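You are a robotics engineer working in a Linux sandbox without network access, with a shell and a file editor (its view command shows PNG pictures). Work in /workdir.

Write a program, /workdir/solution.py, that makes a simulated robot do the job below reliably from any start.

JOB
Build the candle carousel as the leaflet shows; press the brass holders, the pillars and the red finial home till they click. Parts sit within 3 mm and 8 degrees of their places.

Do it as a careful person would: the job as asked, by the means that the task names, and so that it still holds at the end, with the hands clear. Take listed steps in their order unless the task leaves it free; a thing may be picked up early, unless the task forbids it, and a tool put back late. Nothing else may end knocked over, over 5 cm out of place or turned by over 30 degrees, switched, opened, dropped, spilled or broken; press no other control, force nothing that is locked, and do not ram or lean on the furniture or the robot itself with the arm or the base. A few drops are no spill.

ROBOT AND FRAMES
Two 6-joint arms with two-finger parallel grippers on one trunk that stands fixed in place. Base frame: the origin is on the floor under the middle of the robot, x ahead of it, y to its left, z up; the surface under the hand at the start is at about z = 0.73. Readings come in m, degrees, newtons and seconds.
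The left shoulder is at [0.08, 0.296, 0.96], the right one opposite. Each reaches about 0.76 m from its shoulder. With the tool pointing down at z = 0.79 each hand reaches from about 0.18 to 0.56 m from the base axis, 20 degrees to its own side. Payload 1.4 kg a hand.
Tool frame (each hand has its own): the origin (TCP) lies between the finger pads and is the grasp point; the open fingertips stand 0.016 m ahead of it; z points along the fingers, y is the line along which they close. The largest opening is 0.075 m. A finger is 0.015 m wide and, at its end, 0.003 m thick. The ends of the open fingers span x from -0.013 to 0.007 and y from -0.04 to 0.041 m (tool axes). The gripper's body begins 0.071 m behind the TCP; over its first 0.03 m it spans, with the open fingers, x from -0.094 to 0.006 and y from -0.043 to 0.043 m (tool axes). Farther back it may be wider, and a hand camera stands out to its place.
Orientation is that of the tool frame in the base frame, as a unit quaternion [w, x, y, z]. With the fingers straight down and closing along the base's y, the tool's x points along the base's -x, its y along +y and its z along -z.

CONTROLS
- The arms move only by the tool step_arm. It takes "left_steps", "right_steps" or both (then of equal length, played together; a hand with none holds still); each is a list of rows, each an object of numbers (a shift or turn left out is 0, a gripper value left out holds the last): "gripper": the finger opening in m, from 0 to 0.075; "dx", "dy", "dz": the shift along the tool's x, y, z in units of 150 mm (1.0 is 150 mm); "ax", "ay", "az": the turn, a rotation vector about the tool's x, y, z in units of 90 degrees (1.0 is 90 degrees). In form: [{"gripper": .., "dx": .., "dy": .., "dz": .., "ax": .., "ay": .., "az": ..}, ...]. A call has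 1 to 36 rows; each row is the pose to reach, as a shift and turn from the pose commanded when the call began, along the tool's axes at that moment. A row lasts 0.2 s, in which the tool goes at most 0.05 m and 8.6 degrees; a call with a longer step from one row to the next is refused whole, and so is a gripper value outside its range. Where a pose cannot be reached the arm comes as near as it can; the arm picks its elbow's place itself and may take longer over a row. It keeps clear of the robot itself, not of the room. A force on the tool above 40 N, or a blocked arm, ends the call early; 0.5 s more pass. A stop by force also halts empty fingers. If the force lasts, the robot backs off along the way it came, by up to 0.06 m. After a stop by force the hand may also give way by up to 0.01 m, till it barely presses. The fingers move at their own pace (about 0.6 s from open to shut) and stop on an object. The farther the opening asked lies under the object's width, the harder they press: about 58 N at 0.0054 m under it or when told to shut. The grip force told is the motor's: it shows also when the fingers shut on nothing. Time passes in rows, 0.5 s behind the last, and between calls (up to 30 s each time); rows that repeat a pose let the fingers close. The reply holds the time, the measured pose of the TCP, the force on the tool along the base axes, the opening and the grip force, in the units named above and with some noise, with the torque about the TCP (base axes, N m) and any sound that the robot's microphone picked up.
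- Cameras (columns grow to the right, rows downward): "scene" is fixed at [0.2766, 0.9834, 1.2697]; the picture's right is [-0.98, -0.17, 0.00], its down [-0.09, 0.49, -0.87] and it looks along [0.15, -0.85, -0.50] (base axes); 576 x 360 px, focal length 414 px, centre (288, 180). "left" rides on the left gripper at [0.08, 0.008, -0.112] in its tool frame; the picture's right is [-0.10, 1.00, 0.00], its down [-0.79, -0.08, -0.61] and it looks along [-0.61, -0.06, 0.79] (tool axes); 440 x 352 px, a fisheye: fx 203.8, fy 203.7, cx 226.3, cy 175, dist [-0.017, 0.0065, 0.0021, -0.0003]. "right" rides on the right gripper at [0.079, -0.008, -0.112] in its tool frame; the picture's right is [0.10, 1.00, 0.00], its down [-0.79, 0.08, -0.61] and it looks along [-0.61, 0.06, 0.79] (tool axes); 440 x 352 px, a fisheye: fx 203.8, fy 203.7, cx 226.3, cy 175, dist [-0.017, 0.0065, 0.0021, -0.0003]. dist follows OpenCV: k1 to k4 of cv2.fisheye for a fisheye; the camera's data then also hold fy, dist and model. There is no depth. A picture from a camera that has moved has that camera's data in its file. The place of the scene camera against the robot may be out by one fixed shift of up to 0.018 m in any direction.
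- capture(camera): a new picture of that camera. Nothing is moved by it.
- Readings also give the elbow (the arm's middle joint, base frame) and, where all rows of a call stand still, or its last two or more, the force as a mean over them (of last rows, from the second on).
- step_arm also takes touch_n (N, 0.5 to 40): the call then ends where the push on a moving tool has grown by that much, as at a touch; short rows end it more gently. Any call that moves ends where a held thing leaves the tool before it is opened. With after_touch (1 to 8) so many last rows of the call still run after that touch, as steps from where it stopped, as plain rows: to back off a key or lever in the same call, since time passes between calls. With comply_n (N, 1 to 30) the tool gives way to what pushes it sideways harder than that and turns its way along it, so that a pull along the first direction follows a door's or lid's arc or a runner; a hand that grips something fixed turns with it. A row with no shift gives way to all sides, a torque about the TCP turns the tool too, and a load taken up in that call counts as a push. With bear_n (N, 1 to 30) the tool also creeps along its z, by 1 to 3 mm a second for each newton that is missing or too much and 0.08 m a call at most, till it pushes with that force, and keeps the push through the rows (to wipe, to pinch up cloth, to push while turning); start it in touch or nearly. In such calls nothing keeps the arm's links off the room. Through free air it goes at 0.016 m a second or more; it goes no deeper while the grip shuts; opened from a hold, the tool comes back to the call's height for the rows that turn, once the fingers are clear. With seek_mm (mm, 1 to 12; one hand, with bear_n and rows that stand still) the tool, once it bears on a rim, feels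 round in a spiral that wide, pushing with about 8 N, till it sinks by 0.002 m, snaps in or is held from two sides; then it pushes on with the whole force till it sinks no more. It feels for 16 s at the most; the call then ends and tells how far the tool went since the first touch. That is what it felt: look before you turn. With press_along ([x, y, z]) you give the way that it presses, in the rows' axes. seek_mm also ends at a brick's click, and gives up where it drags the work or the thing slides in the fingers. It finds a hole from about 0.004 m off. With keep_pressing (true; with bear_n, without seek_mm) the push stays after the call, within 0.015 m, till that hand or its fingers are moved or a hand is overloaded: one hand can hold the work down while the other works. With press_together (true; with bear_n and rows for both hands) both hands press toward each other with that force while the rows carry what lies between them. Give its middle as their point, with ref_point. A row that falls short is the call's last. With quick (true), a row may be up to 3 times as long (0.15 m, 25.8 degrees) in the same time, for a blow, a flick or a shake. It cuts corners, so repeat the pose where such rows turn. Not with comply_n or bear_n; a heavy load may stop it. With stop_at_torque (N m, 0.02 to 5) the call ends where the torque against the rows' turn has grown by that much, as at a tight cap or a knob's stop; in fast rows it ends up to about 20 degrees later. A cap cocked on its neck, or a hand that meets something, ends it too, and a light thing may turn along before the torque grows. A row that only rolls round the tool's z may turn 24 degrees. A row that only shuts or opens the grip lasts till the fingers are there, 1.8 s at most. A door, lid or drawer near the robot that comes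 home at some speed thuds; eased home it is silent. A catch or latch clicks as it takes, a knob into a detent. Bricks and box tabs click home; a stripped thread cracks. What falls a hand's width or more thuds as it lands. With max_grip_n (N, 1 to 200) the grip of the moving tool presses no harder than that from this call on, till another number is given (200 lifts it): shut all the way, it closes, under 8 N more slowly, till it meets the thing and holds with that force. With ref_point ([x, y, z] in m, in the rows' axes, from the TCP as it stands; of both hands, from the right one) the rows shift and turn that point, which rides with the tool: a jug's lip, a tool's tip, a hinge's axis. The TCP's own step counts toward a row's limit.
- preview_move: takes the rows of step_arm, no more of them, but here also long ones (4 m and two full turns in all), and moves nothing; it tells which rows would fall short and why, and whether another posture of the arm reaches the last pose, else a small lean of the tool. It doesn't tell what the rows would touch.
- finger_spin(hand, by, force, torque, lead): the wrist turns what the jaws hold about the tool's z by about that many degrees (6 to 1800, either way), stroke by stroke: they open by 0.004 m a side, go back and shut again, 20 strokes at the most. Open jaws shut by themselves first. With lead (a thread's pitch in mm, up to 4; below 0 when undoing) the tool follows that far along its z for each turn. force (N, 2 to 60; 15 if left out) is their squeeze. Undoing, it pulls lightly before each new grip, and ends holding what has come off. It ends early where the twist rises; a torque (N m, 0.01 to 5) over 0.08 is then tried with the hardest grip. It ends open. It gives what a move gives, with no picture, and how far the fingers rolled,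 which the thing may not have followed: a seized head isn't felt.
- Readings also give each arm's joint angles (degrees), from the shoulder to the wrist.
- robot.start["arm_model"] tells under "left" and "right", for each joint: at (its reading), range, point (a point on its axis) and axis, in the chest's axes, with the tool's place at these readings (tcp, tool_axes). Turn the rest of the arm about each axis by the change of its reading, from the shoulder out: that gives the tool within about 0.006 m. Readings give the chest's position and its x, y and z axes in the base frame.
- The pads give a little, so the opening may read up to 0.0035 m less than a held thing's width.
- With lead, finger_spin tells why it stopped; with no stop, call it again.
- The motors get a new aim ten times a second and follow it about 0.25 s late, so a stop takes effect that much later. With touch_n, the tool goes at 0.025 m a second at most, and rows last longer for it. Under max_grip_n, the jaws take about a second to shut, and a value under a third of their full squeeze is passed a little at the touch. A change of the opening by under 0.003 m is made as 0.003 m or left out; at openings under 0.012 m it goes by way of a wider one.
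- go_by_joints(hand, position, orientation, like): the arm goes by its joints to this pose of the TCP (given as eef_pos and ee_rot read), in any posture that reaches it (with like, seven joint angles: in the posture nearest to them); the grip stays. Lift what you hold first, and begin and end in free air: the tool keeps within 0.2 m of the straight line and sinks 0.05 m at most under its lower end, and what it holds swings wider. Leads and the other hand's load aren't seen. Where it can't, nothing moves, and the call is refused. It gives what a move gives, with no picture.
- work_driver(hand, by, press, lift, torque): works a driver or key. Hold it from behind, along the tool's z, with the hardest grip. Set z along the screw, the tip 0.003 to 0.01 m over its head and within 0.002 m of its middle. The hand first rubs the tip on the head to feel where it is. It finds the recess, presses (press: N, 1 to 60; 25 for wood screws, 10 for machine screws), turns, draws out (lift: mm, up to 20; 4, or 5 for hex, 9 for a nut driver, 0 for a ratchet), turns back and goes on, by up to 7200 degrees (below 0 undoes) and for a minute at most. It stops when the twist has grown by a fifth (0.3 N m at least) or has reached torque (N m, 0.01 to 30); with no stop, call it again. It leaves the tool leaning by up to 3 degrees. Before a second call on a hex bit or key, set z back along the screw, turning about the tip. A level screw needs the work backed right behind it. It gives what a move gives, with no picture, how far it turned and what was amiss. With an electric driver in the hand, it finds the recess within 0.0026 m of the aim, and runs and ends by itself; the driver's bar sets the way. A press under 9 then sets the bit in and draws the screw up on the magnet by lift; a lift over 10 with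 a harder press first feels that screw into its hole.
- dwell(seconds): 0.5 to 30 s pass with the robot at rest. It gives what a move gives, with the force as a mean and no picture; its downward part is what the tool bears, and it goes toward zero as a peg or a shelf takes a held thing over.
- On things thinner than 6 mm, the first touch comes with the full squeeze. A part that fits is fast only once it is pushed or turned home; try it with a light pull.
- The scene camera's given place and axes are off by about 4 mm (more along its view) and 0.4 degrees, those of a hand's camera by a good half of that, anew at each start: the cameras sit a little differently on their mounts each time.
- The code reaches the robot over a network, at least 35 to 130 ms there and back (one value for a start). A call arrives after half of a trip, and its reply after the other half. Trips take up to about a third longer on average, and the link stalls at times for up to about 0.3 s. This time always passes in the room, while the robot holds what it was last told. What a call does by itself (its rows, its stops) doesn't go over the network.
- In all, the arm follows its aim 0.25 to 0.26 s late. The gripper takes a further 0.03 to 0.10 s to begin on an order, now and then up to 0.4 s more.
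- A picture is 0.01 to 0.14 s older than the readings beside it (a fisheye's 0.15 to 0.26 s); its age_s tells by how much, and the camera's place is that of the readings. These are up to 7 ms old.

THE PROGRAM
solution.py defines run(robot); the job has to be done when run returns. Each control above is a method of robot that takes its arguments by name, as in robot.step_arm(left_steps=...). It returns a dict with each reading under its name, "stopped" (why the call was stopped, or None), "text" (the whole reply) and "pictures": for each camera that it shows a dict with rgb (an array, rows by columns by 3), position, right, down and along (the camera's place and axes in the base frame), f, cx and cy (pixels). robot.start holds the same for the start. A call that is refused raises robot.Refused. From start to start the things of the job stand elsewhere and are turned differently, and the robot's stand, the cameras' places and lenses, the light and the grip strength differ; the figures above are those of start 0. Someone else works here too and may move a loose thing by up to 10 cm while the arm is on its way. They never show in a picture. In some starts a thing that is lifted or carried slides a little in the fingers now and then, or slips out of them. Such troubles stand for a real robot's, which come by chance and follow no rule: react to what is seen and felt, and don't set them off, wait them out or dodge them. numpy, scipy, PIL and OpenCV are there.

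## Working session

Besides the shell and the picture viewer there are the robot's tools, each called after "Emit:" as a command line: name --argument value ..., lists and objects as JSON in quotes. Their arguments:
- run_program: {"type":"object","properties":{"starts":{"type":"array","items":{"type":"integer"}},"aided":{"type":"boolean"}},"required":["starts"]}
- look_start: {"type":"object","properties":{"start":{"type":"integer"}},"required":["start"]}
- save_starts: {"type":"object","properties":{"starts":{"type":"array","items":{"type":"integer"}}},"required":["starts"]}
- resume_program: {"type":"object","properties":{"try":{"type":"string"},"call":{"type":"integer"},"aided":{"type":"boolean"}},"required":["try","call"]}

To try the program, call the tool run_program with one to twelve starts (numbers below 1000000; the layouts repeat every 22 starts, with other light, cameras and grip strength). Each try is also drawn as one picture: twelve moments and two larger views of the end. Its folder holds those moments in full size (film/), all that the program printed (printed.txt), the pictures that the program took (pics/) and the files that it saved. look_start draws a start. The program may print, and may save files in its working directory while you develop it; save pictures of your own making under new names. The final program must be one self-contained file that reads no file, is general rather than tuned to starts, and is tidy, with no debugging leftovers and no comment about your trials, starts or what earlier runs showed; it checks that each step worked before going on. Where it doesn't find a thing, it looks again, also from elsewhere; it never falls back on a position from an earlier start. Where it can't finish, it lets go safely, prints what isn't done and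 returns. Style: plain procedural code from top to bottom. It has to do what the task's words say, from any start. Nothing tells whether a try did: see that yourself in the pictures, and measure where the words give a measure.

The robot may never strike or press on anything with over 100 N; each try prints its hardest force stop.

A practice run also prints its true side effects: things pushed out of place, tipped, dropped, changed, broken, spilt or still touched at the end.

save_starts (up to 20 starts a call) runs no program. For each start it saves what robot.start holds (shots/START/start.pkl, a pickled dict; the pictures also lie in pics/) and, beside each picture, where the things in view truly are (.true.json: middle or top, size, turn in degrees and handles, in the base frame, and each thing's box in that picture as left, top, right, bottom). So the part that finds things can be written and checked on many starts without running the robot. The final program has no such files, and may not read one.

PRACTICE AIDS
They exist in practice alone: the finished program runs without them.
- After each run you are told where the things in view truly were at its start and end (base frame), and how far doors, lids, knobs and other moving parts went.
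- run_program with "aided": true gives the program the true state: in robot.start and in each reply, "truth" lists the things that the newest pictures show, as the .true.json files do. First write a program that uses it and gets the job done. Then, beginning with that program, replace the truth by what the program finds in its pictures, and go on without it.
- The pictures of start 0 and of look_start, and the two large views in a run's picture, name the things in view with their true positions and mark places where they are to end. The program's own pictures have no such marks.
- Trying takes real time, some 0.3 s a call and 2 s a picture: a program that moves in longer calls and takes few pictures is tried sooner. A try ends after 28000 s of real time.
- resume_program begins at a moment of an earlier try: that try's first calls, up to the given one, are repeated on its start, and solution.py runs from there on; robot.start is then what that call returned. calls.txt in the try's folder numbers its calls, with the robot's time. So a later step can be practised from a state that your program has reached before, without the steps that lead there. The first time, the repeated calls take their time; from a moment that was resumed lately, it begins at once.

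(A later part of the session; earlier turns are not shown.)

View /workdir/tmp/a.png

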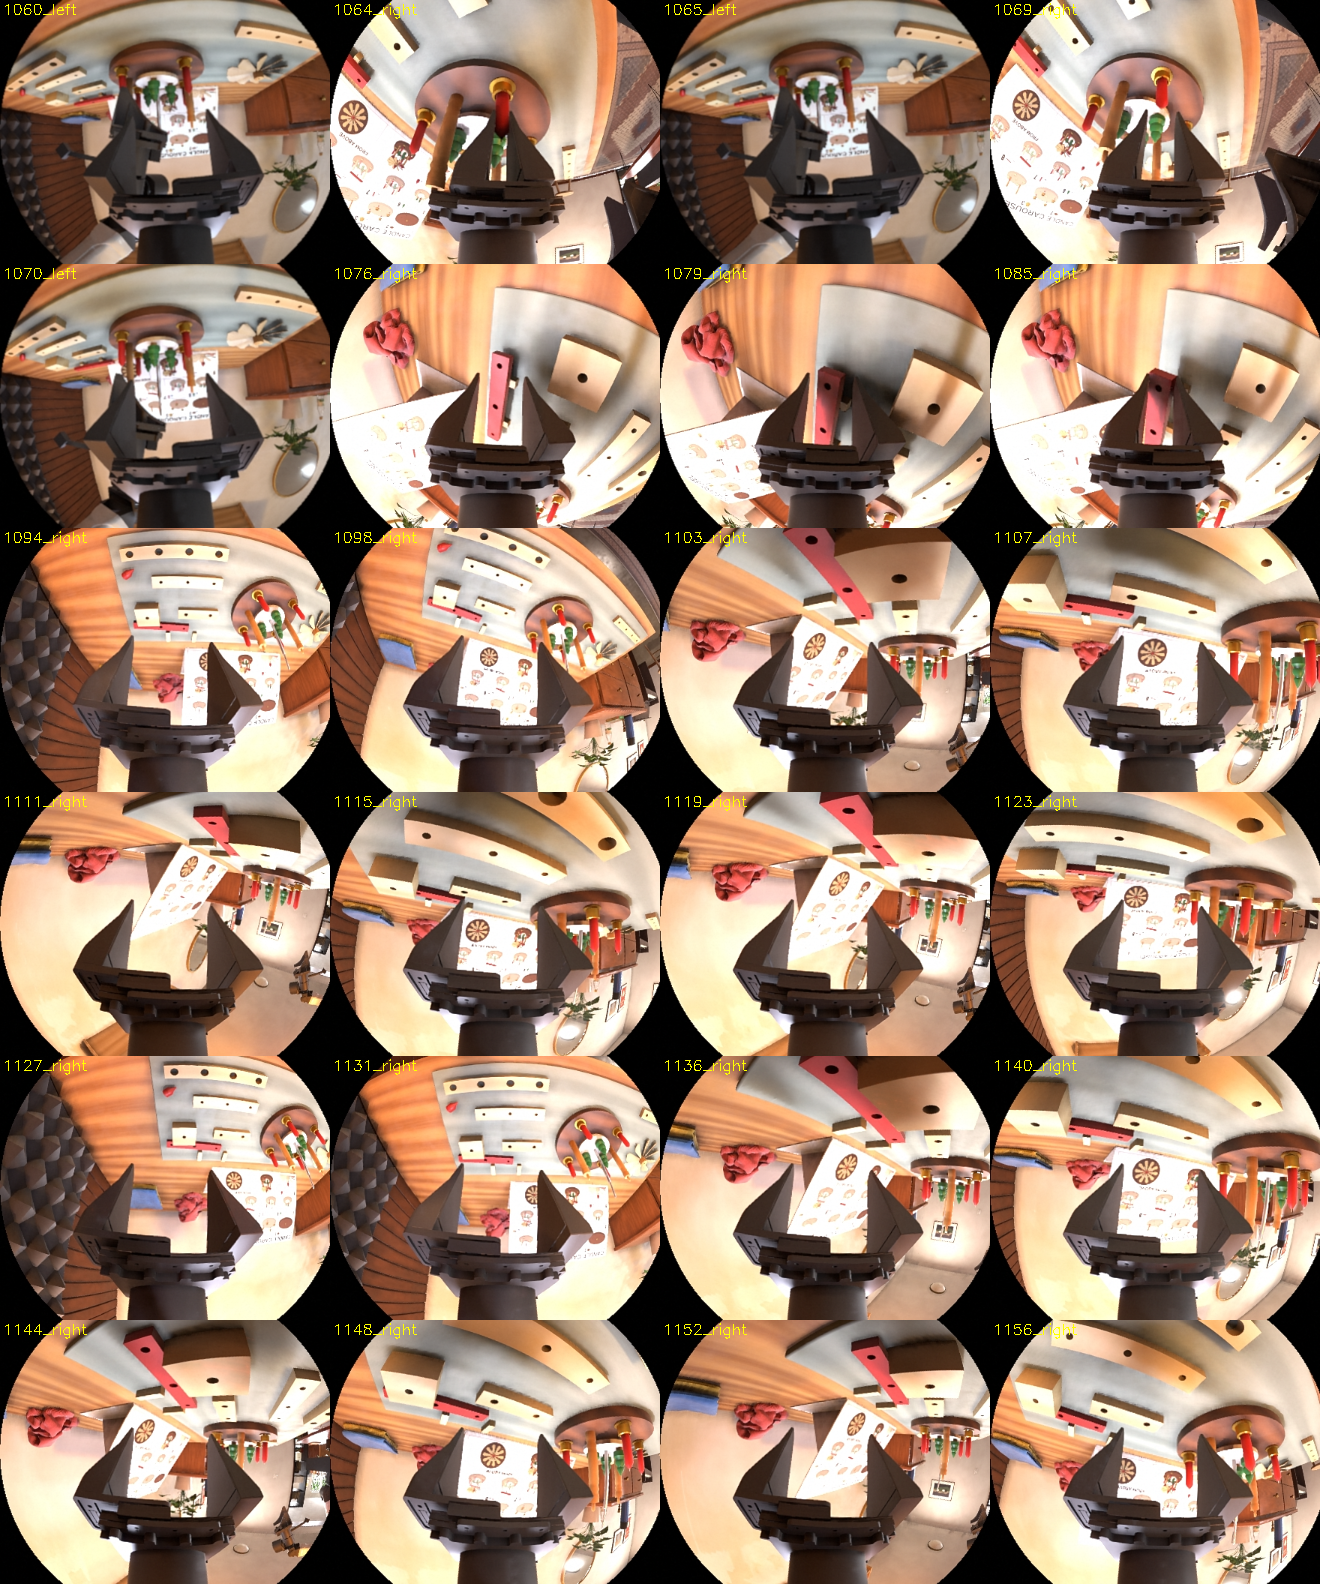

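```bash
cd /workdir && wc -l src/* && cat src/80*.py
```

```text
   174 src/10_math.py
   109 src/20_model.py
   310 src/30_vision.py
   163 src/40_space.py
   319 src/50_arm.py
    43 src/60_watch.py
   120 src/70_find.py
   267 src/72_seek.py
   148 src/80_plan.py
   512 src/85_handle.py
    58 src/87_turn.py
   129 src/90_run.py
  2352 total
# ---------------------------------------------------------------- choosing how to hold a part

PAD = np.array([-.002, 0, .008])
# in mm: the width between the pads, the opening to come and go with, the places along the part to hold it by, and how deep it sits in its seat
GRIPS = {'holder': (21.4, 40, (21, 24), 9), 'pillar': (17.6, 32, (62, 82, 117), 11), 'turntable': (7, 32, (100, 130), 23.5),
         'fir': (26, 39, (20, 24), 7), 'candle': (14, 28, (38, 48), 16), 'crossbar': (25, 36, (-68, -26, 0, 18, 26, 68), 58),
         'fan': (30, 44, (27, 30), 40), 'finial': (19.6, 33, (9, 12, 15), 9)}
# the rests on which a part may be laid down for a new grip
LAYS = {'holder': (42, 105), 'fir': (90,), 'finial': (0, 90), 'candle': (90,), 'pillar': (90,), 'turntable': (29,), 'fan': (0,), 'crossbar': (0,)}
REGRIP = 1.6  # the cost of laying a part down for a better grip
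TUMBLE = 12  # the cost of laying it down anyhow, to see how it comes to rest


def likes(kind):
    """The turns about its axis that leave a part alike."""
    return spin(2, np.radians(range(0, 360, {'turntable': 120, 'crossbar': 180}.get(kind, 10))))


@functools.cache
def holds(kind):
    """The ways to hold a part, as tool poses in its frame."""
    width, _, places, _ = GRIPS[kind]
    if kind == 'crossbar':
        return np.array([pose((0, y / 1000, .005)) @ spin(1, np.radians(across)) @ pointing(np.zeros(3), 90, along) @ pose(-PAD - UP * less)
                         for y in places for along in range(-32, 49, 8) for across in (0, 12, -12, 18, -18, 22, -22, 25, -25, 28, -28, 31, -31)
                         for less in (.002, .004, .0065)[:2 if across else 3]])
    yaws, shallow, palm = (range(0, 120, 12), (0,), .015) if kind == 'turntable' else ((0,), (0, .003), .004)
    limit = 175 if kind in ('finial', 'fir') else 119
    G = np.array([pointing(UP * s / 1000, yaw, tilt) @ pose(-PAD - UP * less)
                  for s in places for tilt in range(-limit, limit + 1, 7) for yaw in yaws for less in shallow])
    balls = hand_balls(width / 1000)
    X = apply(G, balls[:, :3]).reshape(-1, 3)
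    gap = np.min([distance(body, X) for body in SHAPES[kind] if 'profile' in body], 0).reshape(len(G), -1) - balls[:, 3]
    by_flange = [pointing(UP * .0107, 0, tilt) @ pose(-PAD) for tilt in range(-175, 180, 10) if kind == 'holder' and abs(tilt) > 50]
    return np.array([*G[(gap > np.where(balls[:, 2] < -.07, palm, -.0007)).all(1)], *by_flange])


def awkward(kind, G):
    """How ill the holds G suit the seating of a part. The crossbar may tip over between pads that do not lie flat on its sides."""
    lean, roll = np.degrees(np.arctan2(-G[:, 2, 0], -G[:, 2, 2])), np.abs(G[:, 2, 1])
    pad = apply(G, PAD[None])[:, 0]
    loose = 80 * np.abs(pad[:, 2] - .005) + (pad[:, 1] / .08) ** 2 + 2.5 * (roll > .1) + 4 * (roll > .45) if kind == 'crossbar' else 80 * norm(pad[:, :2])
    return (lean / np.where(lean > 0, 50, 32)) ** 2 + (roll / .45) ** 2 + (norm(pad) / .14) ** 2 + loose


def backed(T, length):
    return T @ pose((0, 0, -length))


def opening_for(name):
    return GRIPS[WORLD[name]['kind']][1] / 1000 - .0015 * min(WORLD[name]['boldness'], 3)


def strain(hand, name, T, rise):
    """How tight it is for the open hand to reach the tool poses T along its fingers, and to rise from them; infinite where it cannot."""
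    shape, T, boldness = T.shape[:-2], T.reshape(-1, 4, 4), WORLD[name]['boldness']
    give = min(boldness, 3)
    cost, live = np.full(len(T), np.inf), np.nonzero(T[:, 2, 2] < -.2)[0]
    live = live[leeway(inverse(hand, T[live])) + give > 2]
    T = T[live]
    Q = inverse(hand, np.array([T, backed(T, .02), backed(T, .05), pose(UP * rise / 2) @ T, pose(UP * rise) @ T]))
    slack, gap = leeway(Q).min(0) + give, np.full(len(live), .015)
    scene = obstacles(hand, [name], False) + arm_bodies(OTHER[hand], inverse(OTHER[hand], parking(OTHER[hand])[0]), WIDE, -8)
    balls = hand_balls(opening_for(name))
    for q in Q:
        good = (slack > 2) & (gap > .0005)
        gap[good] = np.minimum(gap[good], room(hand, q[good], balls, scene, .007 - .002 * give, .015) + .0008 * min(boldness, 6))
    good = (slack > 2) & (gap > .0005)
    stretch = np.maximum(62 - np.degrees(Q[0, good, 2]), 0) / 25
    cost[live[good]] = (.003 / (gap[good] + .001)) ** 2 + (4 / slack[good]) ** 2 + stretch ** 2
    return cost.reshape(shape)


def seating(hand, name, G, seats):
    """For each hold: the cost of the best way to seat the part, and the part's pose then."""
    kind = WORLD[name]['kind']
    goals = (np.array(seats)[:, None] @ likes(kind)).reshape(-1, 4, 4)
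    cost = 2 * strain(hand, name, goals @ G[:, None], GRIPS[kind][3] / 1000 + .014) + .4 * angle(goals[:, :3, 2], goals[0, :3, 2])
    return cost.min(1) + awkward(kind, G), goals[cost.argmin(1)]


def free_rests(name, G=None, n=3000):
    """Poses in which the part could lie on the mat, clear of all else; given a hold, those in which that hold points down."""
    kind, headings = WORLD[name]['kind'], RNG.uniform(-180, 180, n)
    if G is None:
        R, lift = spin(2, np.radians(headings)) @ spin(1, np.radians(RNG.choice(LAYS[kind], n))), 0
    else:
        R, lift = pointing(np.zeros(3), headings / 3, RNG.uniform(0, 35, n)) @ pose(R=G[:3, :3].T), RNG.uniform(0, .012, n)
    T = where('kit') @ pose(np.column_stack([RNG.uniform(-.16, .05, n), RNG.uniform(-.36, .36, n), resting(kind, R[:, :3, :3]) + lift])) @ R
    balls = load_balls(kind)
    X = apply(T, balls[:, :3]).reshape(-1, 3)
    gap = np.min([distance(b, X) for b in bodies(('seen', 'solid'), [name]) if b['colour'] != 'mat'], 0).reshape(n, -1) - balls[:, 3]
    on_mat = (np.abs(apply(inv(where('kit')), X)[:, :2] + [.02, 0]) < [.16, .39]).all(1).reshape(n, -1)
    gap = np.minimum(gap.min(1), .018) * on_mat.all(1)
    order = np.argsort(-gap, kind='stable')[:max(45000 // len(holds(kind)), 40)]
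    return T[order[gap[order] > .008]]


def laying(hand, name, G, rests):
    """The cost of the hand at each rest with each hold, and the part's pose then. The crossbar may be set on its edge, to fall flat."""
    kind = WORLD[name]['kind']
    goals = rests[:, None] @ spin(2, np.radians([0, 120, 240] if kind == 'turntable' else [0, 180]))
    if kind == 'crossbar':
        goals = np.hstack([goals @ pose(UP * .012 * abs(np.sin(a))) @ spin(1, a) for a in np.radians([0, 14, -14, 28, -28])])
    cost = strain(hand, name, goals @ G[:, None, None], .03) + .02 * angle(goals[..., :3, 2], goals[:, :1, :3, 2]) * (kind == 'crossbar')
    return cost.min(2), goals[np.arange(len(rests)), cost.argmin(2)]


def detours(name, seats):
    """Rests for the part, each with the cost of seating it from there."""
    rests, G = free_rests(name), holds(WORLD[name]['kind'])
    G = G[np.abs(G[:, 2, 1]) < .1]
    direct, at_rest = [np.concatenate([costs(hand, name, G, goals)[0] for hand in SIDE]) for costs, goals in ((seating, seats), (laying, rests))]
    onward = direct
    for _ in range(2):
        values = (at_rest + onward[:, None]).min(0) + REGRIP
        onward = np.minimum(direct, (at_rest + values).min(1))
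    return rests[np.isfinite(values)], values[np.isfinite(values)]


def choose(hand, name, G, seats, detour):
    """For each hold: the cost of the rest of the work, the pose to bring the part to, and whether that is its seat."""
    cost, goals = seating(hand, name, G, seats)
    if detour is None or not len(detour[0]):
        return cost, goals, np.full(len(G), True)
    lay, poses = laying(hand, name, G, detour[0])
    best, ways = (lay + detour[1]).argmin(1), np.arange(len(G))
    via = lay[ways, best] + detour[1][best]
    return np.minimum(cost, via), np.where((cost <= via)[:, None, None], goals, poses[ways, best]), cost <= via


def plan(name, seats, detour=None):
    """The best way to take a loose part: its cost, the hand and the tool's pose."""
    kind, options = WORLD[name]['kind'], [(np.inf, None, None)]
    for hand in SIDE:
        T = where(name) @ likes(kind) @ holds(kind)[:, None]
        taking = strain(hand, name, T, .04)
        for tried in TRIED.get(name, ()):
            across = angle(T[..., :3, 1], tried[:3, 1])
            taking += 1.5 * np.exp(-(np.minimum(across, 180 - across) + angle(T[..., :3, 2], tried[:3, 2])) / 25)
        ways = np.nonzero(np.isfinite(taking.min(1)))[0]
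        if len(ways):
            cost = taking[ways].min(1) + np.minimum(choose(hand, name, holds(kind)[ways], seats, detour)[0], TUMBLE)
            way = ways[cost.argmin()]
            options.append((cost.min(), hand, T[way, taking[way].argmin()]))
    return min(options, key=lambda option: option[0])
```

```bash
cd /workdir && cat src/90*.py && cat exp/full.py
```

```text
# ---------------------------------------------------------------- the job

STEPS = {'holder': 4, 'pillar': 2, 'turntable': 1, 'fir': 3, 'candle': 4, 'crossbar': 1, 'fan': 1, 'finial': 1}
SPINDLE = 6  # mm from the mat to the seated spindle's foot


def free_seats(kind):
    """The seats for this kind of part that are still empty, the farthest from the robot first."""
    seats = {'holder': [('base', (x, y, 11.5)) for x, y in HOLDER_HOLES],
             'pillar': [('base', (x, y, 9)) for x, y in PILLAR_HOLES],
             'turntable': [('base', (0, 0, SPINDLE))],
             'fir': [('turntable', (float(x), float(y), 27)) for x, y in FIR_HOLES],
             'candle': [('base', (x, y, 24.2)) for x, y in HOLDER_HOLES],
             'crossbar': [('base', (0, 0, 135))],
             'fan': [('turntable', (0, 0, 146))],
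             'finial': [('turntable', (0, 0, 177))]}[kind]
    taken = [thing['seat'] for thing in WORLD.values() if thing['seated']]
    return sorted([seat for seat in seats if seat not in taken], key=lambda seat: seat_pose(seat)[0, 3] * (1 if kind == 'fir' else -1))


def seat_goals(kind, seat):
    """The poses in which a part may be put into its seat. The turntable may be turned; the crossbar may be rolled, to be within reach."""
    axis, degrees = {'turntable': (2, (-15, 0, 15, 30)), 'crossbar': (1, (0, -3, -6, -9))}.get(kind, (2, (0,)))
    return seat_pose(seat) @ spin(axis, np.radians(degrees))


def carry(robot, hand, name, seat, goals, detour):
    """Brings the held part to its seat, or to a rest from which it can be taken better."""
    thing = WORLD[name]
    for _ in range(4):
        if WORLD.get(name) is not thing or thing['parent'] != hand:
            return
        if not holding(hand, name):
            break
        make_room(robot, hand)
        square_up(name, where(hand))
        G = inv(thing['T'])[None]
        if thing['seat']:
            cost, goal = seating(hand, name, G, goals)
            insert(robot, hand, name, seat, goal[0] if thing['kind'] == 'crossbar' and np.isfinite(cost[0]) else squared(name, seat, 0))
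            continue
        cost, goal, final = choose(hand, name, G, goals, detour)
        if cost[0] > 7:
            cost, goal, final = choose(hand, name, G, goals, detours(name, goals))
        say('  carry', name, 'cost %.1f' % cost[0], 'to seat' if final[0] else 'to rest')  #D
        if not np.isfinite(cost[0]):
            break
        if final[0]:
            insert(robot, hand, name, seat, goal[0])
        elif not lay_down(robot, hand, name, goal[0]):
            detour = detours(name, goals)
    if WORLD.get(name) is thing and thing['parent'] == hand:
        if thing['seat']:
            leave(robot, hand, name, seat)
        else:
            put_away(robot, hand, name)


def put_away(robot, hand, name):
    """Lays a held part down wherever that is easiest: on one of its rests, else anyhow, else below the hand once that is clear of the base."""
    say('  put away', name, holding(hand, name))  #D
    for anyhow in (False, True, True) if holding(hand, name) else ():
        G = inv(WORLD[name]['T'])
        cost, goals = laying(hand, name, G[None], free_rests(name, G if anyhow else None))
        for i in np.argsort(cost[0])[:3]:
            if holding(hand, name) and np.isfinite(cost[0, i]) and lay_down(robot, hand, name, goals[0, i]):
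                return
    if holding(hand, name):
        any(go(robot, hand, pointing(in_kit(-80, SIDE[hand] * y, 150)[:3, 3], 0, 15)) for y in (260, 220, 300))
        Q = straight(hand, where(hand), raised(where(hand), TABLE - where(hand)[2, 3]), 100)
        free = np.cumprod((room(hand, Q, own_balls(hand), obstacles(hand)) > .001) & (leeway(Q) > 0)).sum()
        drive(robot, hand, ease(np.vstack([ARM[hand]['true'], Q[:free + 1]]), .008))
        let_go(robot, hand, name, None)
    lose(robot, name)


def advance(robot, kind):
    """One go at seating a part of this kind; tells whether there is a part to go on with."""
    checkpoint(kind)  #D
    loose = [name for name in PARTS if name.split()[0] == kind and not seated(name)]
    names = [name for name in loose if name in WORLD]
    if not names:
        survey(robot)
        return any(name in WORLD for name in loose)
    names = [name for name in names if WORLD[name]['seat']][:1] or names
    if kind == 'fir' and not WORLD[names[0]]['seat']:
        bring_hole(robot)
    seat = WORLD[names[0]]['seat'] or free_seats(kind)[0]
    goals = seat_goals(kind, seat)
    cost, name = min((plan(name, goals)[0], name) for name in names)
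    detour = detours(name, goals) if cost > 3.3 and not WORLD[name]['seat'] else None
    if detour is not None:
        cost, name = min((plan(name, goals, detour)[0], name) for name in names)
    say(kind.upper(), name, np.round(seat[1]), 'cost %.1f' % cost)  #D
    if np.isfinite(cost):
        hand = take(robot, name, goals, detour)
        if hand:
            carry(robot, hand, name, seat, goals, detour)
        return True
    for name in names:
        say('  no plan', name, rel(name))  #D
        WORLD[name]['boldness'] += 1
        if not look_closer(robot, name) and not WORLD[name]['seat']:
            lose(robot, name)
    return True


def assemble(robot):
    """Works on the first step of the leaflet that is not done, for as long as there is hope."""
    goes = {kind: 8 + 5 * count for kind, count in STEPS.items()}
    while kind := next((kind for kind in STEPS if free_seats(kind)), None):
        if goes[kind] <= 0:
            print(f'Stuck at the {kind} step. Not in place:', ', '.join(name for name in PARTS if not seated(name)))
            break
        goes[kind] -= 1 if advance(robot, kind) else 10
        for arm in ARM.values():
            goes[kind], arm['jolts'] = goes[kind] - 2 * arm['jolts'], 0
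    for hand in SIDE:
        park(robot, hand)


def run(robot):
    wake(robot)
    views = [find_kit(robot, hand) for hand in SIDE]
    if not all(views):
        print('Nothing is done: the kit was not found.')
        return
    survey(robot, views)
    assemble(robot)
_run=run
RESUME=None
def run(robot):
    import traceback
    NOW['file']=open('trace.txt','w'); t=time.time(); robot=Counted(robot)
    try:
        if RESUME: load_state(RESUME); NOW['calls']=int(RESUME.split('_')[-1][:-4]); assemble(robot)
        else: _run(robot)
    except Exception: say(traceback.format_exc()); print(traceback.format_exc()[-600:])
    dump(); print('seated',sum(t['seated'] for t in WORLD.values()),'of 17; robot time %.0f'%NOW['t'],'cpu %.0f'%time.process_time(),'wall %.0f'%(time.time()-t))
```

```bash
cd /workdir && cat tmp/world.py; cat src/20_model.py; cat src/40_space.py
```

```text
"""true layouts as WORLD, for offline planning"""
import sys; sys.path.insert(0,'/workdir'); sys.path.insert(0,'/workdir/tmp')
import lib; from lib import *
from truth import truth
np.set_printoptions(precision=2,suppress=True,linewidth=200)
def arms():
    for h in SIDE:
        ARM[h]=dict(error=np.zeros(20),opening=.075,mount=MOUNT[h],slack=np.zeros(6))
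        ARM[h]['T']=pointing(SHOULDER[h]+[.15,.15*SIDE[h],.03],30*SIDE[h],0); ARM[h]['q']=ARM[h]['true']=inverse(h,ARM[h]['T'])
KIND={'brass candle holder':'holder','wooden fir':'fir','white turntable':'turntable','fan wheel':'fan'}
MID={'holder':.0145,'fir':.03,'turntable':.093,'fan':.0155}
def world(s,rng=None):
    T=truth(s); b=[t for t in T if t['name']=='carousel base'][0]['centre']; arms(); lay_out(pose((b[0],b[1],MAT))); n={}
    for t in T:
        k=KIND.get(t['name'])
        if k:
            n[k]=n.get(k,-1)+1; R=(spin(2,np.radians(t['yaw']) if rng is None else rng.uniform(0,6.3))@spin(1,np.radians(t['tilt'])))[:3,:3]
            add(f'{k} {n[k]}' if k in('holder','fir') else k,pose(np.array(t['centre'])-R[:,2]*MID[k],R))
# ---------------------------------------------------------------- the kit (mm)

# log(red / green), log(green / blue) and log brightness of each material against the mat, and how much its hue, warmth and brightness vary
MATERIALS = {'mat': (0, 0, 0, .015, .05, .25), 'table': (.34, .26, -.3, .035, .09, .3), 'base': (.3, .06, -.3, .02, .06, .2),
             'rack': (.14, .17, .05, .022, .06, .3), 'wood': (.44, .52, -.55, .03, .09, .25), 'brass': (.3, .72, -.6, .075, .1, .42),
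             'red': (1.15, .15, -.9, .1, .13, .36), 'green': (-.39, .59, -1, .09, .09, .25), 'white': (.06, -.01, .1, .022, .04, .3),
             'steel': (.17, .06, -.3, .018, .05, .25), 'room': (.3, .2, -.9, .1, .2, .6), 'red glare': (.48, -.13, -.05, .07, .09, .25)}


def lathe(colour, profile, at=(0, 0, 0), holes=(), role='seen'):
    """A turned body from its (radius, height) profile; holes are (x, y, z, radius), and those at z = 0 face down."""
    P = np.array(profile, float) / 1000
    solids = [(max(a[0], b[0]), a[1], b[1]) for a, b in zip(P[:-1], P[1:]) if b[1] > a[1] + .001]
    return dict(colour=colour, profile=P, T=pose(np.array(at) / 1000), holes=np.reshape(holes, (-1, 4)) / 1000, role=role, solids=solids,
                middle=UP * (P[:, 1].min() + P[:, 1].max()) / 2, reach=np.hypot(P[:, 0].max(), np.ptp(P[:, 1]) / 2))


def block(colour, size, at=(0, 0, 0), holes=(), role='seen'):
    """A box that stands on the point `at`."""
    size = np.array(size) / 1000
    return dict(colour=colour, size=size, T=pose(np.array(at) / 1000), holes=np.reshape(holes, (-1, 4)) / 1000, role=role,
                middle=UP * size[2] / 2, reach=norm(size) / 2)


def plate(colour, half, T):
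    """A flat convex blade from the corners on its y > 0 side."""
    corners = np.array([(x, -y, 0) for x, y in half] + [(x, y, 0) for x, y in half[::-1]]) / 1000
    return dict(colour=colour, corners=corners, T=T, holes=(), role='thin', middle=corners.mean(0), reach=norm(corners - corners.mean(0)).max())


def disc(radius, low, high):
    return [(0, low), (radius, low), (radius, high), (0, high)]


MAT = .742
TABLE = .73
HOLDER_HOLES = [(61, 61), (61, -61), (-61, 61), (-61, -61)]
PILLAR_HOLES = [(0, 66), (0, -66)]
FIR_HOLES = [(31 * np.cos(a), 31 * np.sin(a)) for a in np.radians([60, 180, 300])]
SHAPES = {
    'kit': [block('mat', (340, 800, 12), (-20, 0, -12)),
            block('table', (800, 1100, 30), (165, -105, -42), role='backdrop'),
            block('room', (400, 1100, 70), (375, -105, -12), role='solid'),
            block('room', (400, 1100, 330), (405, -105, -12), role='solid'),
            block('room', (1600, 200, 1000), (-200, -685, -100), role='solid'),
            block('room', (1600, 1600, 100), (-200, 0, 620), role='solid'),
            block('rack', (30, 220, 12), (-135, 260, 0), [(0, y, 12, 4.7) for y in (-90, -30, 30, 90)]),
            block('rack', (30, 160, 12), (-70, -230, 0), [(0, y, 12, 3.25) for y in (-60, 0, 60)]),
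            block('rack', (30, 220, 15.6), (-145, -260, 0), [(0, y, 15.6, 7.7) for y in (-90, -30, 30, 90)]),
            block('rack', (30, 105, 14), (25, -197.5, 0), [(0, y, 14, 4.7) for y in (-32.5, 32.5)]),
            block('rack', (60, 60, 28), (25, -330, 0), [(0, 0, 28, 4.7)]),
            block('rack', (40, 12, 12), (118, -200, 0)),
            block('rack', (40, 12, 12), (118, -280, 0))],
    'base': [lathe('base', disc(107.6, 2.6, 20), holes=[(x, y, 20, 4.4) for x, y in HOLDER_HOLES + PILLAR_HOLES]),
             lathe('brass', disc(9.9, 20.4, 29.3), holes=[(0, 0, 29.3, 4.5)])],
    'holder': [lathe('brass', [(0, 0), (2.6, 0), (3.8, 1.7), (3.8, 10.6), (15, 10.6), (15, 13), (10.8, 13), (10.8, 28), (0, 28)], holes=[(0, 0, 28, 8)])],
    'pillar': [lathe('wood', [(0, 0), (2.3, 0), (3.9, 1.7), (3.9, 11), (9, 11), (9, 25), (7.6, 29.5), (9, 34), (7.6, 39.5), (8.5, 44), (8.5, 94),
                              (7.6, 99), (9, 104), (7.6, 109), (9, 113), (9, 126), (2.9, 126), (2.9, 136.5), (1.5, 140), (0, 140)])],
    'turntable': [lathe('white', disc(48.2, 26.6, 34), holes=[(x, y, 34, 3) for x, y in FIR_HOLES]),
                  lathe('steel', [(0, 0), (.8, 0), (3.9, 4.5), (3.9, 30), (3.5, 30), (3.5, 146), (2, 146), (2, 184.5), (1, 186), (0, 186)])],
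    'fir': [lathe('green', [(0, 16), (13, 16), (13, 25), (8.3, 32), (10.5, 32), (10.5, 37), (6, 45), (7.3, 45), (7.3, 47.5), (.6, 60), (0, 60)]),
            lathe('wood', [(0, 0), (1.2, 0), (2.5, 1.5), (2.5, 7), (6.5, 7), (6.5, 16), (0, 16)])],
    'candle': [lathe('red', [(0, 0), (7, 0), (7, 57.7), (1.8, 65), (0, 65)])],
    'crossbar': [block('red', (24, 160, 10.3), holes=[(0, -66, 10.3, 3.1), (0, 0, 10.3, 4.1), (0, 66, 10.3, 3.1)])],
    'fan': [lathe('wood', disc(15, 0, 31), holes=[(0, 0, 31, 2.45), (0, 0, 0, 2.45)]), lathe('rack', disc(93, 4, 14.5), role='solid')]
    + [plate('rack', [(14, 4.6), (81.1, 17.1), (93, 10.2)], spin(2, a) @ pose(UP * .011) @ spin(0, .422)) for a in np.radians(range(0, 360, 36))],
    'finial': [lathe('red', [(0, 0), (9.8, 0), (9.8, 13), (5.1, 19.2), (.7, 30), (0, 30)], holes=[(0, 0, 0, 2.3)])],
}


def add(name, T, parent=None):
    """Enters a thing, or its new pose T; it rides on its parent, which is a thing or a hand."""
    thing = WORLD.setdefault(name, dict(kind=name.split()[0], views=[], lead=1, boldness=0, presses=0, share=1, roll=0, seat=None, seated=False))
    thing.update(T=T if parent is None else inv(where(parent)) @ T, parent=parent)


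def where(name):
    if name in SIDE:
        return ARM[name]['T']
    thing = WORLD[name]
    return thing['T'] if thing['parent'] is None else where(thing['parent']) @ thing['T']


def put(name, T):
    add(name, T, WORLD[name]['parent'])


def seated(name):
    return name in WORLD and WORLD[name]['seated']


def laden(hand):
    return any(thing['parent'] == hand for thing in WORLD.values())


def family(name):
    """The thing and all that it rides on."""
    return [name] + (family(WORLD[name]['parent']) if name in WORLD and WORLD[name]['parent'] else [])


def bodies(roles, without=()):
    found = []
    for name, thing in WORLD.items():
        T, names = where(name), family(name)
        if not set(names) & set(without):
            found += [dict(b, T=T @ b['T'], names=names) for b in SHAPES[thing['kind']] if b['role'] in roles]
    return found


# ---------------------------------------------------------------- room to move

# height along the tool, x of the finger's far edge and its thickness (mm)
FINGER = [(14.5, -6, 3), (10, -10.5, 4.5), (4, -14, 6), (-3, -19.5, 7.2), (-11, -25, 9.4), (-20, -31, 12), (-31, -41, 16), (-45, -55, 20), (-59, -94, 24)]
WRIST = np.array([(x, y, -81, 12) for x in (-84, -62, -42, -22, 0) for y in (-34, -12, 12, 34)] + [(-44, 0, z, 33) for z in (-110, -135, -160, -185)]
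                 + [(89, 0, -124, 26)] + [(x, 0, -126, 11) for x in (-5, 10, 25, 40, 55)]) / 1000
MOTOR = np.array([(-40, 0, 74), (-64, 0, 74), (-40, 0, 36)]) / 1000  # on the link before the wrist
TRUNK = [block('room', (400, 850, 76), (-45, 0, 775)), lathe('room', disc(50, 0, 700), (0, 0, 850))]
TRUNK += [lathe('room', disc(40, 0, 130), (60, y, 850)) for y in (-300, 300)]


def hand_balls(opening):
    """Rows of x, y, z, radius that fill the hand, in the tool's frame."""
    finger = [(x, side * (opening * 500 + thick / 2), z, thick / 2) for z, far, thick in FINGER for side in (-1, 1)
              for x in np.linspace(far + thick / 2, 7 - thick / 2, 4 + (z < -50))]
    return np.vstack([np.array(finger) / 1000, WRIST])


def load_balls(kind):
    """Balls that fill a part, in its own frame."""
    balls = []
    for body in SHAPES[kind]:
        if 'size' in body:
            balls += [(0, y, .005, .012) for y in np.linspace(-.07, .07, 9)]
        for r, low, high in body.get('solids', ()):
            if r > .016:
                t = (high - low) / 2
                balls += [(x, y, low + t, t) for x, y, _ in ring(r - t, .015)[0] * (r - t)]
            else:
                balls += [(0, 0, z, r) for z in low + (high - low) * fractions(high - low, max(r, .008))[:, 0]]
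    return np.array(balls)


def arm_balls(hand, Q, balls):
    """The centres and radii of the balls of hand and arm at the joint angles Q."""
    frames = chain(hand, Q)
    joints = [T[..., None, :3, 3] for T in frames]
    links = [joints[a] + (joints[a + 1] - joints[a]) * np.linspace(start, 1, n)[:, None] for a, start, n in ((1, .4, 4), (2, .15, 7))]
    centres = np.concatenate([apply(frames[-1], balls[:, :3]), apply(frames[3], MOTOR)] + links, -2)
    return centres, np.r_[balls[:, 3], np.full(3, .036), np.full(11, .04)]


def distance(body, X):
    Y = (X - body['T'][:3, 3]) @ body['T'][:3, :3]
    if 'size' in body:
        d = np.abs(Y - body['middle']) - body['size'] / 2
        return norm(np.maximum(d, 0)) + np.minimum(d.max(-1), 0)
    r, low, high = np.array(body['solids']).T
    a, b = np.hypot(Y[:, 0], Y[:, 1])[:, None] - r, np.abs(Y[:, 2:] - (low + high) / 2) - (high - low) / 2
    return (np.hypot(np.maximum(a, 0), np.maximum(b, 0)) + np.minimum(np.maximum(a, b), 0)).min(1)


def gaps(hand, Q, balls, scene, allowance, cap):
    if not len(Q):
        return np.zeros(0)
    X, radius = arm_balls(hand, Q, balls)
    radius = radius + allowance * np.r_[np.clip(norm(balls[:, :3]) / .1 - .2, 0, 1), np.ones(14)]
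    n, gap = len(radius), np.full(X.shape[0] * X.shape[1], cap)
    X, radius = X.reshape(-1, 3), np.tile(radius, len(Q))
    squares, lowest = (X * X).sum(1), X[:, 2] - radius - cap
    for body in scene:
        centre = apply(body['T'], body['middle'])
        top = centre[2] + (np.abs(body['T'][2, :3]) @ body['size'] / 2 if 'size' in body else body['reach'])
        near = np.nonzero((squares - 2 * X @ centre + centre @ centre < (body['reach'] + radius + cap) ** 2) & (lowest < top))[0]
        if len(near):
            gap[near] = np.minimum(gap[near], distance(body, X[near]) - radius[near])
    return gap.reshape(-1, n).min(1)


def trunk(hand):
    return [dict(body, T=pose(ARM[hand]['error'][6:9]) @ body['T']) for body in TRUNK]


def room(hand, Q, balls, scene, allowance=0., cap=.05):
    """The least gap, up to cap, between arm and scene at each of the joint angles Q; balls far from the fingertips count as larger.
    The robot keeps its own distance from its trunk, and does so by its readings."""
    found = []
    for part in np.array_split(Q, len(Q) // 1000 + 1):
        gap, near = gaps(hand, part, balls, scene, allowance, cap), forward(hand, part)[:, 0, 3] < .35
        read = part[near] - ARM[hand]['true'] + ARM[hand]['q']
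        gap[near] = np.minimum(gap[near], gaps(hand, read, balls, trunk(hand), 0, cap + .01) - .01)
        found.append(gap)
    return np.concatenate(found)


def arm_bodies(hand, q, opening, margin=0):
    """An arm at the joint angles q, as an obstacle for the other; the margin is in mm."""
    T, wide = forward(hand, q), opening * 1000
    X, radius = arm_balls(hand, q, WRIST)
    found = [dict(lathe('room', disc(r, -r, r)), T=pose(x)) for x, r in zip(X[radius > .02], 1000 * radius[radius > .02] + 10 + margin)]
    boxes = [((120, max(wide + 66, 100), 60), (-43, 0, -100)), ((62, wide + 44, 60), (-19, 0, -40)), ((110, 36, 36), (30, 0, -144))]
    return found + [dict(block('room', np.add(size, 2 * margin)), T=T @ pose((at - UP * margin) / 1000)) for size, at in boxes]


def obstacles(hand, without=(), other_arm=True):
    """All that this hand may run into."""
    scene = bodies(('seen', 'backdrop', 'solid'), (hand,) + tuple(without)) + trunk(hand) + SHUNNED
    other = ARM[OTHER[hand]]
    return scene + (arm_bodies(OTHER[hand], other['true'], other['opening']) if other_arm else [])


def own_balls(hand):
    """The balls of the hand as it is, with what it carries."""
    balls = [hand_balls(ARM[hand]['opening'])]
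    for thing in WORLD.values():
        if thing['parent'] == hand:
            load = load_balls(thing['kind'])
            balls.append(np.column_stack([apply(thing['T'], load[:, :3]), load[:, 3]]))
    return np.vstack(balls)


def travel(a, b):
    """Roughly how far the hand goes between two sets of joint angles."""
    return norm((a - b) * [.5, .5, .4, .25, .18, .12])


def between(a, b, step):
    return np.linspace(a, b, int(np.ceil(travel(a, b) / step)) + 1)[1:] if travel(a, b) > 1e-9 else b[None]


def route(hand, goal, margin, attempts):
    """Waypoints of a free path from the arm's place to the joint angles `goal`, or None. Tries a straight path, raised ones, then random ones."""
    start, balls, scene = ARM[hand]['true'], own_balls(hand), obstacles(hand)
    ends = room(hand, np.array([start, goal]), balls, scene)
    if ends[1] < .004:
        return None

    def free(a, b):
        Q = between(a, b, .012)
        need = np.minimum(ends[0] - .003 + .15 * travel(Q, start), ends[1] - .003 + .15 * travel(Q, goal))
        good = room(hand, Q, balls, scene) >= np.minimum(need, margin)
        return Q[:len(Q) if good.all() else good.argmin()], good.all()

    def shortened(path):
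        short = [start]
        while len(path) > 1:
            path = path[next(i for i in range(len(path) - 1, 0, -1) if i == 1 or free(path[0], path[i])[1]):]
            short.append(path[0])
        return short[1:]

    if free(start, goal)[1]:
        return [goal]
    for lift in (.03, .06, .1, .15):
        for back in (0, .6):
            path = [start, *inverse(hand, pose(lift * np.array([-back, 0, 1])) @ forward(hand, np.array([start, goal]))), goal]
            if leeway(np.array(path[1:3])).min() > 2 and all(free(a, b)[1] for a, b in zip(path[:-1], path[1:])):
                return shortened(path)
    trees = [[[start]], [[goal]]]
    for attempt in range(attempts):
        target = start + (goal - start) * RNG.random() + RNG.standard_normal(6) * min(.12 + .004 * attempt, .5) - [0, .2, .05, 0, 0, 0]
        target, tips = np.clip(target, LOW, HIGH), {}
        for side in (attempt % 2, 1 - attempt % 2):
            branch = min(trees[side], key=lambda path: travel(path[-1], target))
            Q, reached = free(branch[-1], target)
            if not len(Q):
                break
            target, tips[side] = Q[-1], branch + [Q[-1]]
            trees[side].append(tips[side])
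        if len(tips) == 2 and reached:
            return shortened(tips[0] + tips[1][-2::-1])
    return None
```

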